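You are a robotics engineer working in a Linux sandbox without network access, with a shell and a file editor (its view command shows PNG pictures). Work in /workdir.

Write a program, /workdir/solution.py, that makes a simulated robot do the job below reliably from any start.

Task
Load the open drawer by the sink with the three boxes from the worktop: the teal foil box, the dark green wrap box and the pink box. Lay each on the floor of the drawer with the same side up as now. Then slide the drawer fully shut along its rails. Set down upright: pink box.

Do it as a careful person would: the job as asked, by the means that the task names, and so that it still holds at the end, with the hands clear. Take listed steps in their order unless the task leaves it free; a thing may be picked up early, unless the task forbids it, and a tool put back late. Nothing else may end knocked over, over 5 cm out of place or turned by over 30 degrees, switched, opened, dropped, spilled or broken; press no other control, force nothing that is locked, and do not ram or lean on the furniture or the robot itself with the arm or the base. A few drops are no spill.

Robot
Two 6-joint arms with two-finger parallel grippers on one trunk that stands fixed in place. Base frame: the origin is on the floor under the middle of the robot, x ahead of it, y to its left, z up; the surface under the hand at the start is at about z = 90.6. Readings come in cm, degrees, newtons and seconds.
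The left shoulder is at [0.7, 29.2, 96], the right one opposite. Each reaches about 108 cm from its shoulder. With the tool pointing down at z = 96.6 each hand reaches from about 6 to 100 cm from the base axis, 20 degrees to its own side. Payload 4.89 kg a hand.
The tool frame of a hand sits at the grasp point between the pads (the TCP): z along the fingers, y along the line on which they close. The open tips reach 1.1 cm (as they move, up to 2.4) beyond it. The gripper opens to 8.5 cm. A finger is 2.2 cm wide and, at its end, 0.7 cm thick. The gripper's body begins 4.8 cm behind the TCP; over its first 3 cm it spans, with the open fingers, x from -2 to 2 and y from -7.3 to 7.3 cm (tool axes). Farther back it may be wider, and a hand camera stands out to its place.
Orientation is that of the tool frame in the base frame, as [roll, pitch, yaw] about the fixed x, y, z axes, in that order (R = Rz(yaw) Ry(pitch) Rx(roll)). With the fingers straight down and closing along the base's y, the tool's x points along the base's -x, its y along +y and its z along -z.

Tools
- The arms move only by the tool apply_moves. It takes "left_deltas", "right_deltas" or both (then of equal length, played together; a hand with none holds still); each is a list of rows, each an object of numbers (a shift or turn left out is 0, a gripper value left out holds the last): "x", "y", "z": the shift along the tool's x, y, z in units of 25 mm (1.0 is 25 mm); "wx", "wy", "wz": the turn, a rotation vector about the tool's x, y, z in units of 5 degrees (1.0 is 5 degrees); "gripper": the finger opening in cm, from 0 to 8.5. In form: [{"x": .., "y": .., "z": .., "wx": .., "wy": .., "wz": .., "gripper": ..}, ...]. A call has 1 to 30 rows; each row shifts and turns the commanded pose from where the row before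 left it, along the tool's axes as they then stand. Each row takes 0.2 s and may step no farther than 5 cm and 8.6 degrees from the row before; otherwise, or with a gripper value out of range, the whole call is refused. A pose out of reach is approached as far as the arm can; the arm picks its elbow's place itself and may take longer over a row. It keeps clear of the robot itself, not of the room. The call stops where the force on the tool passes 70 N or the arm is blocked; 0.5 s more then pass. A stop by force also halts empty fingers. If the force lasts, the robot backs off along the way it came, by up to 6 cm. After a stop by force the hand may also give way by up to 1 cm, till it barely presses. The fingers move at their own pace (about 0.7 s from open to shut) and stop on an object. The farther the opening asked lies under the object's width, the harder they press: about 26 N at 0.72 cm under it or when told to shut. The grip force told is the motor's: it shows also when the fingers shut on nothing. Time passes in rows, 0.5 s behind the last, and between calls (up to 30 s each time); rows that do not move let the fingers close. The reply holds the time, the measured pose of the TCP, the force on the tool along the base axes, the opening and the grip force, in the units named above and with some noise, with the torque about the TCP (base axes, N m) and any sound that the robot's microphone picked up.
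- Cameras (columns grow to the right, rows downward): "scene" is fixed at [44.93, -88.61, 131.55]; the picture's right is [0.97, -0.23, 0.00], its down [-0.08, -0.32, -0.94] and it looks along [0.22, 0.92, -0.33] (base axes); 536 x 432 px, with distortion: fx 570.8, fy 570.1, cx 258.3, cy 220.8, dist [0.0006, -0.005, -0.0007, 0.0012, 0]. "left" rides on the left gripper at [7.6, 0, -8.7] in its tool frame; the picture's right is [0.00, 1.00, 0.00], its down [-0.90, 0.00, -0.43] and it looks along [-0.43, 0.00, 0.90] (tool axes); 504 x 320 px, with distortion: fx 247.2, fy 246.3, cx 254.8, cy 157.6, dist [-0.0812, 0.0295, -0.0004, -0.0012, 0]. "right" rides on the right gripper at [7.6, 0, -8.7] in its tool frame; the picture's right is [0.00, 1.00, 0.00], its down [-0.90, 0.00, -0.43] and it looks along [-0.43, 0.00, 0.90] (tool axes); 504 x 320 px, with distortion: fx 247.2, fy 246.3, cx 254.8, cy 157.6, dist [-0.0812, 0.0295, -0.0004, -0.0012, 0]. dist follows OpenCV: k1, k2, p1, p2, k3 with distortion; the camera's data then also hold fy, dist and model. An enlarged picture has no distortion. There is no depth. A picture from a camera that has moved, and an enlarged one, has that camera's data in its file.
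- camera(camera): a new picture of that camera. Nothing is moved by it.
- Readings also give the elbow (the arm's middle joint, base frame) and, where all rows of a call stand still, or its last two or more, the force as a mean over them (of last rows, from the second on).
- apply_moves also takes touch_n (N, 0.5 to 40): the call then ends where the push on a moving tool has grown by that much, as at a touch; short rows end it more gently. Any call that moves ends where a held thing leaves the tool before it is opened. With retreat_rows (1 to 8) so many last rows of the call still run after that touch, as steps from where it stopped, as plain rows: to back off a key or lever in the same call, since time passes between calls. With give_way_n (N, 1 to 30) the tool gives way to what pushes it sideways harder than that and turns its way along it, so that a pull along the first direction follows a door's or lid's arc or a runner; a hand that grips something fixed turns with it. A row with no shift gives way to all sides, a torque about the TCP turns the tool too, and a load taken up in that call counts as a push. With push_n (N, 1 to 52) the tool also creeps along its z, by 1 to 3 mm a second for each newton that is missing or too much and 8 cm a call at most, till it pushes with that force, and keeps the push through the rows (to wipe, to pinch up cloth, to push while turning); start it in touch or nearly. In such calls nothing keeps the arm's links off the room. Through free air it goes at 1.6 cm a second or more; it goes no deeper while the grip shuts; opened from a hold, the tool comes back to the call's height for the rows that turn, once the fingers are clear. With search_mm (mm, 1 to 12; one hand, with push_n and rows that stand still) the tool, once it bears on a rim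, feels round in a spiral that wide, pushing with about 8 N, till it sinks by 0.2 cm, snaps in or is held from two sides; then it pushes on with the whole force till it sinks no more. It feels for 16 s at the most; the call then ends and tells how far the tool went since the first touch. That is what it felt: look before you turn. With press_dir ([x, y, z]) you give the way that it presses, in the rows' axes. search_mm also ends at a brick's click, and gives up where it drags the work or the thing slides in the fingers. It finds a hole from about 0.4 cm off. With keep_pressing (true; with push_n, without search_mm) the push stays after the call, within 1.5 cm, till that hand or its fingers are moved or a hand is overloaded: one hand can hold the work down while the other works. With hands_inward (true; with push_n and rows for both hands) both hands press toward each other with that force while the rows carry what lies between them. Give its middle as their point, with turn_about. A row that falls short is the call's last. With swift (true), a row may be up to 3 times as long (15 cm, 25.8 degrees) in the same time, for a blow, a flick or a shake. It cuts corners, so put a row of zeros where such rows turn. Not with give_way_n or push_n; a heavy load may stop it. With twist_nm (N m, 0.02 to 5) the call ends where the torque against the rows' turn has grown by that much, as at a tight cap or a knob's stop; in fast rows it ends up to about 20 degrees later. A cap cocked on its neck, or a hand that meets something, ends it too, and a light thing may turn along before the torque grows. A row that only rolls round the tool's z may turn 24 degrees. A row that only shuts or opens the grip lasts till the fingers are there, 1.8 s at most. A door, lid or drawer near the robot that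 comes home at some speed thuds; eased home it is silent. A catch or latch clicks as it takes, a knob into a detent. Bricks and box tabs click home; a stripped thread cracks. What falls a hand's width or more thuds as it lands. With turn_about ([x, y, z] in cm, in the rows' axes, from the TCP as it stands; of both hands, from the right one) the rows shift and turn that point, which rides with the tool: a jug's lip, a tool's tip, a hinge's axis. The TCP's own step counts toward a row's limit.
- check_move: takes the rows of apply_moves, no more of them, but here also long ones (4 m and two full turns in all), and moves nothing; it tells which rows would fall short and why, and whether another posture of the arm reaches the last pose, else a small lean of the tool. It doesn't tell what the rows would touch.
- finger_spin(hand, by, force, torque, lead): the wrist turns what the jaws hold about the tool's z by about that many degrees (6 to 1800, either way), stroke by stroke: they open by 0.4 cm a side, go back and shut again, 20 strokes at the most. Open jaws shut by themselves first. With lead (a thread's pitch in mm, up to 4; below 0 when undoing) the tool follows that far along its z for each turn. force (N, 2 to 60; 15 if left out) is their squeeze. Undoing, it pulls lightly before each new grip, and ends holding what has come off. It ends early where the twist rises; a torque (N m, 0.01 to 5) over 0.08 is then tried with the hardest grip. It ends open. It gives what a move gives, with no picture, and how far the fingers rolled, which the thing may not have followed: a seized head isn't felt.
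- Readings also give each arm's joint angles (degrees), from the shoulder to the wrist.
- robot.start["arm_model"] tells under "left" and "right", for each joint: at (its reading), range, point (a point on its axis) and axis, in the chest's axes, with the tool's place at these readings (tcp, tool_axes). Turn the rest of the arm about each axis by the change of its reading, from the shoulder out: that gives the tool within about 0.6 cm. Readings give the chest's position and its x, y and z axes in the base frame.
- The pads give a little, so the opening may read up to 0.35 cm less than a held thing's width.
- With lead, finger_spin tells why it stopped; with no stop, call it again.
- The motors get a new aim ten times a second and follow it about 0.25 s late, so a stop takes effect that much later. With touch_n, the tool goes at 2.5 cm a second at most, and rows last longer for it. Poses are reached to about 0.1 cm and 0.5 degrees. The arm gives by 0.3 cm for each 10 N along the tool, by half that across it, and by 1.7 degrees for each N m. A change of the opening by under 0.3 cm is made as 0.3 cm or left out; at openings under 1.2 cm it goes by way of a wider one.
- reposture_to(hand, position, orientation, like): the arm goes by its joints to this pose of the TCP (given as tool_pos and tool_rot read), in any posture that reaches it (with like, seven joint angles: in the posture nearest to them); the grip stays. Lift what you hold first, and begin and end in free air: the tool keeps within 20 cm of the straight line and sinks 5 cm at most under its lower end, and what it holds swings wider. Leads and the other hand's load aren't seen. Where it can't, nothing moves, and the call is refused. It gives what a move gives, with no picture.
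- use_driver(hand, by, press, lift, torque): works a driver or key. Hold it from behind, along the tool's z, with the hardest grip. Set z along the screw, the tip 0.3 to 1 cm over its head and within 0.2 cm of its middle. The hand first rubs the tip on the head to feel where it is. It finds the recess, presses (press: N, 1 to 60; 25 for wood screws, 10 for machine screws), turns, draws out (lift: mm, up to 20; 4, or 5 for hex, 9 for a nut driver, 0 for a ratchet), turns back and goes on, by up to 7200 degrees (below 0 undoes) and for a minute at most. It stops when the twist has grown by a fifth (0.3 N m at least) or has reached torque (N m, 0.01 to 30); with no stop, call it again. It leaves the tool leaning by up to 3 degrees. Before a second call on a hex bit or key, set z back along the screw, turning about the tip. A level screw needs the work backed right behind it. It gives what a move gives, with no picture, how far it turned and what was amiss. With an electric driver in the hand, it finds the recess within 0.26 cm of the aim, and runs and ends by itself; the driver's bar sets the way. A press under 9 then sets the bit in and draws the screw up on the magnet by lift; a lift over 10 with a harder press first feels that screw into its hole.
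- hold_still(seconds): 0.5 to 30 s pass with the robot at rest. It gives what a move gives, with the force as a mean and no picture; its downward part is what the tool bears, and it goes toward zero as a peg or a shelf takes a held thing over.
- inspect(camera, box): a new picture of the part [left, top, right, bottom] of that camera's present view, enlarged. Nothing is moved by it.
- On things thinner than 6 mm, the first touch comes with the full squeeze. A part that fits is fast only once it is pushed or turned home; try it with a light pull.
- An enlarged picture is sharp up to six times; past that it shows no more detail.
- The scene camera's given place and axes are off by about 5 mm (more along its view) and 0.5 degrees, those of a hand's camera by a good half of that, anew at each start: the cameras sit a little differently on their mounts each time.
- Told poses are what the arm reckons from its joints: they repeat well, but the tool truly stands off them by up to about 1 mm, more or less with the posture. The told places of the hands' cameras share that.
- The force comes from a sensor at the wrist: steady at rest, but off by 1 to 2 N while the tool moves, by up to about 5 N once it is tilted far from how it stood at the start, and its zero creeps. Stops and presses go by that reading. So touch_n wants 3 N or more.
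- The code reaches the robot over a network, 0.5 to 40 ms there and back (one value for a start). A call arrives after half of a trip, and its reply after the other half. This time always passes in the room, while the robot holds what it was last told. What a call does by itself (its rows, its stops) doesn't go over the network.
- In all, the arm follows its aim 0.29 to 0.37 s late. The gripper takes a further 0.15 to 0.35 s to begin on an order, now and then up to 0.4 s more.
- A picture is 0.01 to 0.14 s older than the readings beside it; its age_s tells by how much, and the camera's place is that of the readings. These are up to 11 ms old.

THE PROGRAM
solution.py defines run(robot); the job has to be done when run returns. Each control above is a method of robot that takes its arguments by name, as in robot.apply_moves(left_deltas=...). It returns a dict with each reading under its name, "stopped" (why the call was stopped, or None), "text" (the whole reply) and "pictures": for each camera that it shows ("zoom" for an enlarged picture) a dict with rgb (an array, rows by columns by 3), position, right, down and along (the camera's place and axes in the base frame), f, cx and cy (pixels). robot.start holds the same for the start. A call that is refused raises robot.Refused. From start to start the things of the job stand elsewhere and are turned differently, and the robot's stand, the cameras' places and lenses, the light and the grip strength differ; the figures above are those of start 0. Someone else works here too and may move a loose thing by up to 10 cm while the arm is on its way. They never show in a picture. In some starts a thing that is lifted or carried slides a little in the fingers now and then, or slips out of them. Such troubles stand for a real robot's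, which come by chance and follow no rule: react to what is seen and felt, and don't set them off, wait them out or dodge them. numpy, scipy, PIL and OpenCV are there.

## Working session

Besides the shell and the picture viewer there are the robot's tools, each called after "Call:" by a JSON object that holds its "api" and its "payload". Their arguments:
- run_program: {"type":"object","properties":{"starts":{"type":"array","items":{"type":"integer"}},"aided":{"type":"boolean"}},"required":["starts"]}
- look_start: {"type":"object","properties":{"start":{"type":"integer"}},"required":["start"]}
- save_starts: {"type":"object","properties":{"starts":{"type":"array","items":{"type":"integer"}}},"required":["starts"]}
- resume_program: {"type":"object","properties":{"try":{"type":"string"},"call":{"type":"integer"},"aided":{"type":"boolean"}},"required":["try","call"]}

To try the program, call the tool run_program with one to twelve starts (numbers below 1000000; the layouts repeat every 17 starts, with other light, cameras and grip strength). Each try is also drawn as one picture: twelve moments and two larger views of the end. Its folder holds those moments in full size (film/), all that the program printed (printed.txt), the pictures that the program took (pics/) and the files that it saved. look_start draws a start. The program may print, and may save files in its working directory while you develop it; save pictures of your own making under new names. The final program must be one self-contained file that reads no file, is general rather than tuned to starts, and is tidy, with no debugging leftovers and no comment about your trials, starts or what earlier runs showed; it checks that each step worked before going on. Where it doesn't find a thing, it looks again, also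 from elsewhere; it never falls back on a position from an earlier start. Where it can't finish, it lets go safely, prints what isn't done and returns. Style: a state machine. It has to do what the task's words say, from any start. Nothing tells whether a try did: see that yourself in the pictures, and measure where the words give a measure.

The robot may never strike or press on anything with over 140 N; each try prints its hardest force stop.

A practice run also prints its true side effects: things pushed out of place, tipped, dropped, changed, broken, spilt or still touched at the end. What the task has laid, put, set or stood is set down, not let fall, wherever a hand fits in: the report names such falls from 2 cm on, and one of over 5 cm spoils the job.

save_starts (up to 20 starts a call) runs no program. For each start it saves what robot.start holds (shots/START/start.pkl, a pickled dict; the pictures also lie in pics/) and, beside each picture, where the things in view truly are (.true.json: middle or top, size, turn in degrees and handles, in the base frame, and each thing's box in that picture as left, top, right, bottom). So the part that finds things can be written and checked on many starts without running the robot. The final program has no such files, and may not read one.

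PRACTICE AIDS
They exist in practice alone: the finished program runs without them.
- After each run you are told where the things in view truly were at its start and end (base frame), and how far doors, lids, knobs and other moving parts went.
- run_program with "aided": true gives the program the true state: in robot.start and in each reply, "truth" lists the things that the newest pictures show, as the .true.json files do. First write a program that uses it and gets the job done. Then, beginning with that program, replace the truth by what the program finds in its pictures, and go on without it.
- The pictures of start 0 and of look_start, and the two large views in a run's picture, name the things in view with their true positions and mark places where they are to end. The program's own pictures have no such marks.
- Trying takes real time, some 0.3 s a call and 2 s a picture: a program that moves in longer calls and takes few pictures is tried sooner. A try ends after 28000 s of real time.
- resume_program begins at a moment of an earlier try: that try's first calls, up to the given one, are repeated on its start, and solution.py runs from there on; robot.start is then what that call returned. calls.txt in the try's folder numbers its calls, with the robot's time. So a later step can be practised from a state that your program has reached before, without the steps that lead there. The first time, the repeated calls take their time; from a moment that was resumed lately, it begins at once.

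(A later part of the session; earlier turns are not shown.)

```bash
cd /workdir && ls runs | grep '^021' && ls runs/021_start1000 runs/021_start1000/pics | head -80 && wc -l solution.py && md5sum solution.py
```

```text
021_start1000
021_start1001
021_start1002
021_start1003
021_start1004
021_start1005
021_start1006
021_start1007
021_start1008
021_start1009
021_start1010
021_start1011
runs/021_start1000:
calls.txt
film
film.png
pics
printed.txt
solution.py

runs/021_start1000/pics:
000_left.json
000_left.png
000_right.json
000_right.png
000_scene.json
000_scene.png
002_left.json
002_left.png
005_right.json
005_right.png
007_right.json
007_right.png
010_right.json
010_right.png
012_right.json
012_right.png
013_left.json
013_left.png
016_right.json
016_right.png
017_left.json
017_left.png
021_right.json
021_right.png
022_left.json
022_left.png
027_right.json
027_right.png
028_left.json
028_left.png
030_right.json
030_right.png
031_left.json
031_left.png
034_right.json
034_right.png
035_left.json
035_left.png
038_right.json
038_right.png
039_left.json
039_left.png
041_right.json
041_right.png
042_left.json
042_left.png
052_right.json
052_right.png
053_left.json
053_left.png
056_right.json
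056_right.png
057_left.json
057_left.png
059_right.json
059_right.png
060_left.json
060_left.png
064_right.json
064_right.png
065_left.json
065_left.png
070_right.json
070_right.png
071_left.json
071_left.png
079_right.json
079_right.png
080_left.json
080_left.png
084_right.json
1471 solution.py
796944c4baf9e8a9c847c651a8c2e4b6  solution.py
```

View /workdir/runs/021_start1000/film.png

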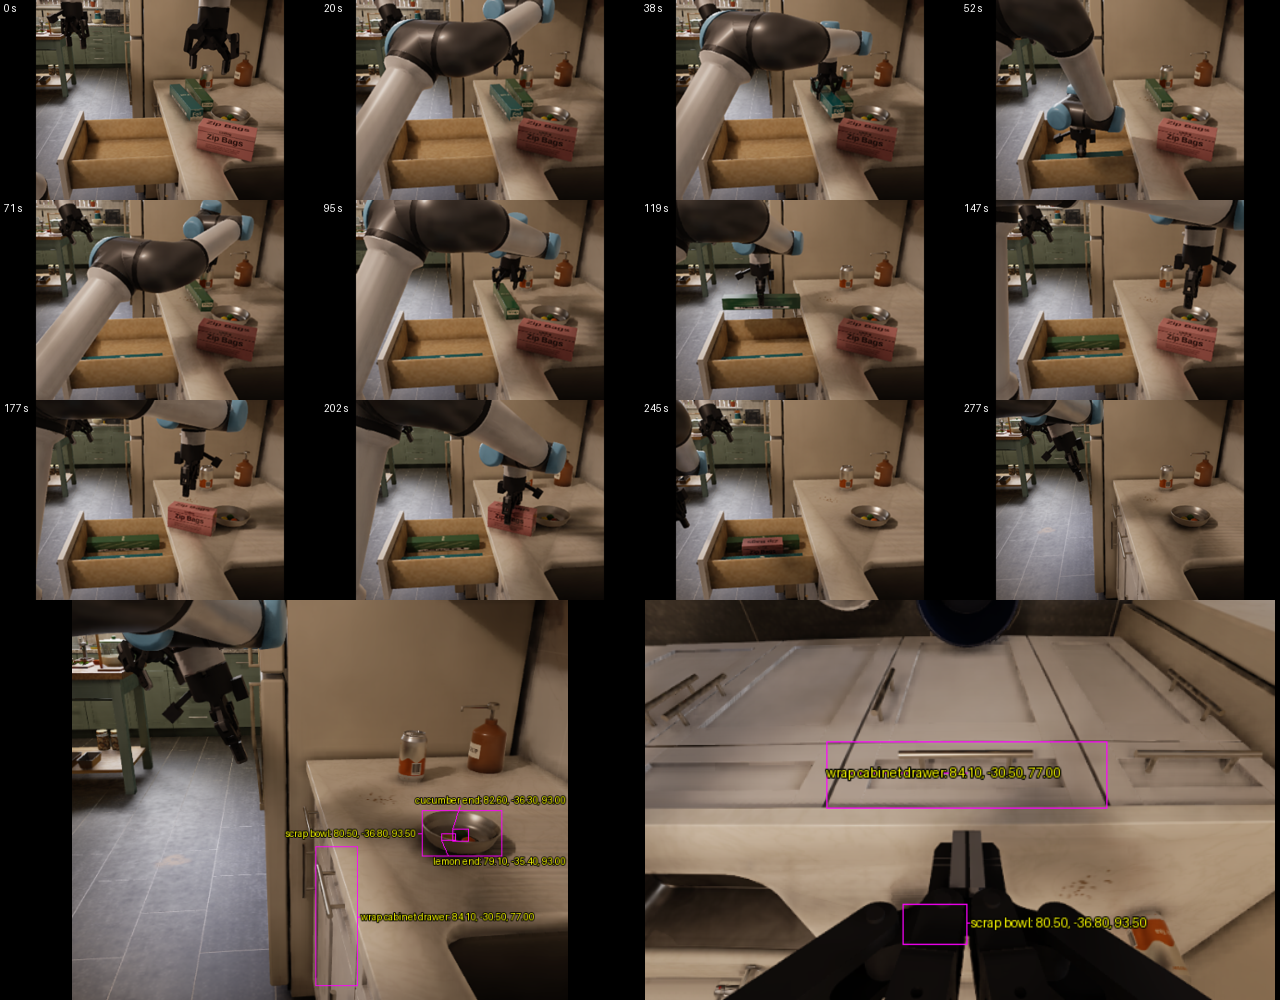

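```bash
cd /workdir && for d in runs/021_start*; do echo "== $d $(md5sum < $d/solution.py)"; cat $d/printed.txt | head -10; ls $d/pics/*.png | tail -8 | xargs -n1 basename | tr '\n' ' '; echo; done; tail -30 runs/021_start1000/calls.txt | cut -c1-200
```

```text
== runs/021_start1000 796944c4baf9e8a9c847c651a8c2e4b6  -
All three boxes are in the drawer and it is shut.
174_right.png 175_left.png 178_right.png 179_left.png 181_right.png 182_left.png 191_right.png 192_left.png 
== runs/021_start1001 796944c4baf9e8a9c847c651a8c2e4b6  -
All three boxes are in the drawer and it is shut.
162_right.png 163_left.png 166_right.png 167_left.png 169_right.png 170_left.png 179_right.png 180_left.png 
== runs/021_start1002 796944c4baf9e8a9c847c651a8c2e4b6  -
All three boxes are in the drawer and it is shut.
158_right.png 159_left.png 162_right.png 163_left.png 165_right.png 166_left.png 175_right.png 176_left.png 
== runs/021_start1003 796944c4baf9e8a9c847c651a8c2e4b6  -
All three boxes are in the drawer and it is shut.
163_right.png 164_left.png 166_right.png 167_left.png 169_right.png 170_left.png 180_right.png 181_left.png 
== runs/021_start1004 796944c4baf9e8a9c847c651a8c2e4b6  -
All three boxes are in the drawer and it is shut.
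158_right.png 159_left.png 162_right.png 163_left.png 165_right.png 166_left.png 175_right.png 176_left.png 
== runs/021_start1005 796944c4baf9e8a9c847c651a8c2e4b6  -
All three boxes are in the drawer and it is shut.
140_right.png 141_left.png 143_right.png 144_left.png 146_right.png 147_left.png 157_right.png 158_left.png 
== runs/021_start1006 796944c4baf9e8a9c847c651a8c2e4b6  -
All three boxes are in the drawer and it is shut.
161_right.png 162_left.png 164_right.png 165_left.png 167_right.png 168_left.png 177_right.png 178_left.png 
== runs/021_start1007 796944c4baf9e8a9c847c651a8c2e4b6  -
All three boxes are in the drawer and it is shut.
144_right.png 145_left.png 147_right.png 148_left.png 151_right.png 152_left.png 161_right.png 162_left.png 
== runs/021_start1008 796944c4baf9e8a9c847c651a8c2e4b6  -
All three boxes are in the drawer and it is shut.
139_right.png 140_left.png 143_right.png 144_left.png 146_right.png 147_left.png 156_right.png 157_left.png 
== runs/021_start1009 796944c4baf9e8a9c847c651a8c2e4b6  -
All three boxes are in the drawer and it is shut.
176_right.png 177_left.png 180_right.png 181_left.png 183_right.png 184_left.png 193_right.png 194_left.png 
== runs/021_start1010 796944c4baf9e8a9c847c651a8c2e4b6  -
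All three boxes are in the drawer and it is shut.
143_right.png 144_left.png 146_right.png 147_left.png 149_right.png 150_left.png 160_right.png 161_left.png 
== runs/021_start1011 796944c4baf9e8a9c847c651a8c2e4b6  -
All three boxes are in the drawer and it is shut.
162_right.png 163_left.png 165_right.png 166_left.png 168_right.png 169_left.png 178_right.png 179_left.png 
144 205.4 s camera
145 207.1 s apply_moves
146 207.1 s camera
147 207.2 s camera
148 208.8 s apply_moves
149 208.8 s camera
150 208.8 s camera
151 215.1 s apply_moves
152 215.1 s camera
153 215.2 s camera
154 218.0 s apply_moves
155 218.0 s camera
156 218.1 s camera
157 219.7 s apply_moves
158 223.8 s apply_moves
159 226.0 s apply_moves
160 227.7 s apply_moves
161 229.8 s apply_moves
162 232.7 s apply_moves
163 234.4 s apply_moves
164 234.5 s camera
165 234.5 s camera
166 238.2 s apply_moves
167 244.9 s apply_moves
168 251.2 s apply_moves
169 257.9 s apply_moves
170 264.6 s apply_moves
171 269.1 s apply_moves
172 273.8 s apply_moves
173 277.1 s apply_moves
```

```bash
cd /workdir && cat > /tmp/mont021.py <<'E'
import glob, json, os, numpy as np
from PIL import Image, ImageDraw
tiles=[]
for d in sorted(glob.glob('runs/021_start*')):
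    ps=sorted(glob.glob(d+'/pics/*_right.png'))
    p=ps[-1]
    im=Image.open(p).convert('RGB')
    ImageDraw.Draw(im).text((4,4),d[-9:]+' '+os.path.basename(p),fill=(255,255,0))
    tiles.append(im)
w,h=tiles[0].size
M=Image.new('RGB',(3*w,4*h))
for i,t in enumerate(tiles): M.paste(t,((i%3)*w,(i//3)*h))
M.save('/tmp/mont021.png')
E
python3 /tmp/mont021.py
```

```text
(no output)
```

View /tmp/mont021.png

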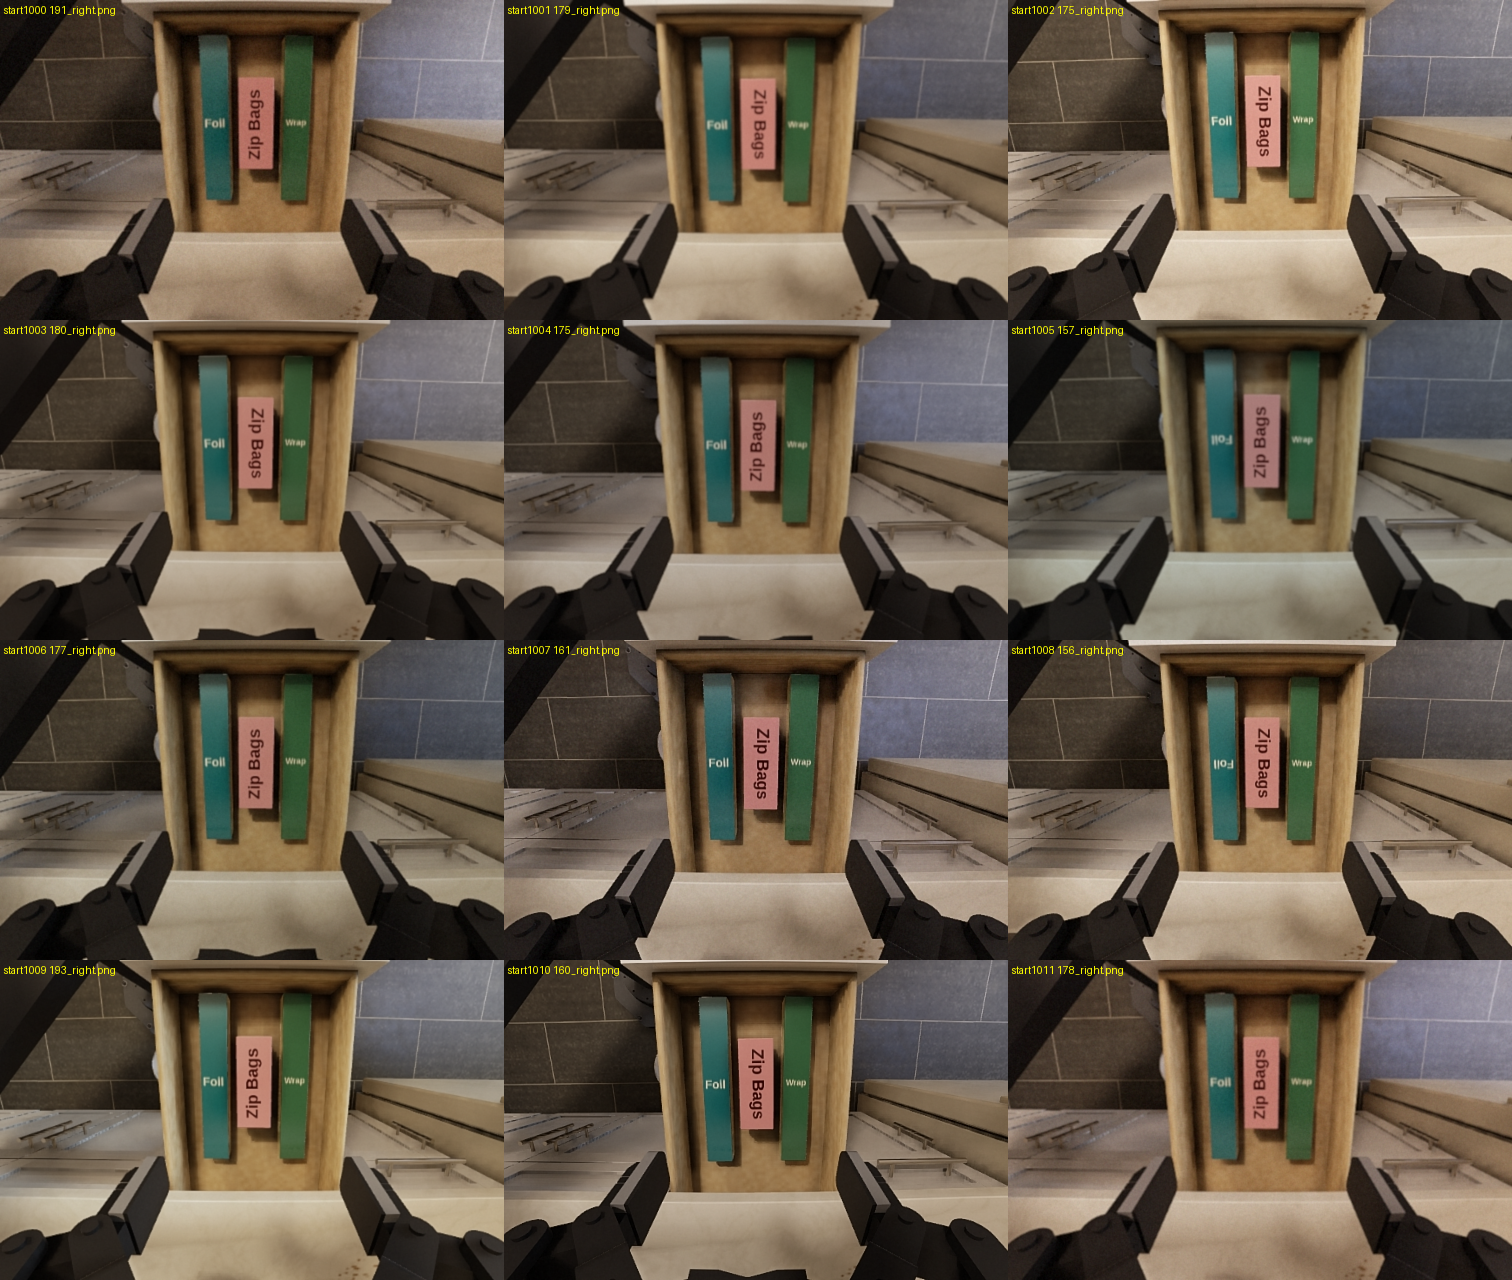

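```bash
cd /workdir && cmp solution.py runs/021_start1011/solution.py && echo same_as_tested; python3 -m py_compile solution.py && echo compiles; grep -nE "truth|open\(|pickle|imwrite|\.save\(|DEBUG|debug|TODO|trial|start [0-9]" solution.py; grep -nE "^(import|from) " solution.py; grep -n "print(" solution.py
```

```text
same_as_tested
compiles
7:import itertools
8:from collections import Counter
9:from dataclasses import dataclass
10:from enum import Enum, auto
12:import cv2
13:import numpy as np
14:from scipy.optimize import least_squares
15:from scipy.spatial.transform import Rotation
583:def upper_print(box, view):
1038:                print(f"{state.name}: {trouble}")
1078:        print(reason)
1139:        upper = upper_print(self.box, view)
1256:            print("The open drawer was not found.")
1336:            print(f"The {self.name} lies flat in the drawer with no room for the fingers, and is left there.")
1414:                print(f"The {name} is not seen to lie as it should.")
1467:        print("Not done: " + "; ".join(undone) + "." if undone else "All three boxes are in the drawer and it is shut.")
```

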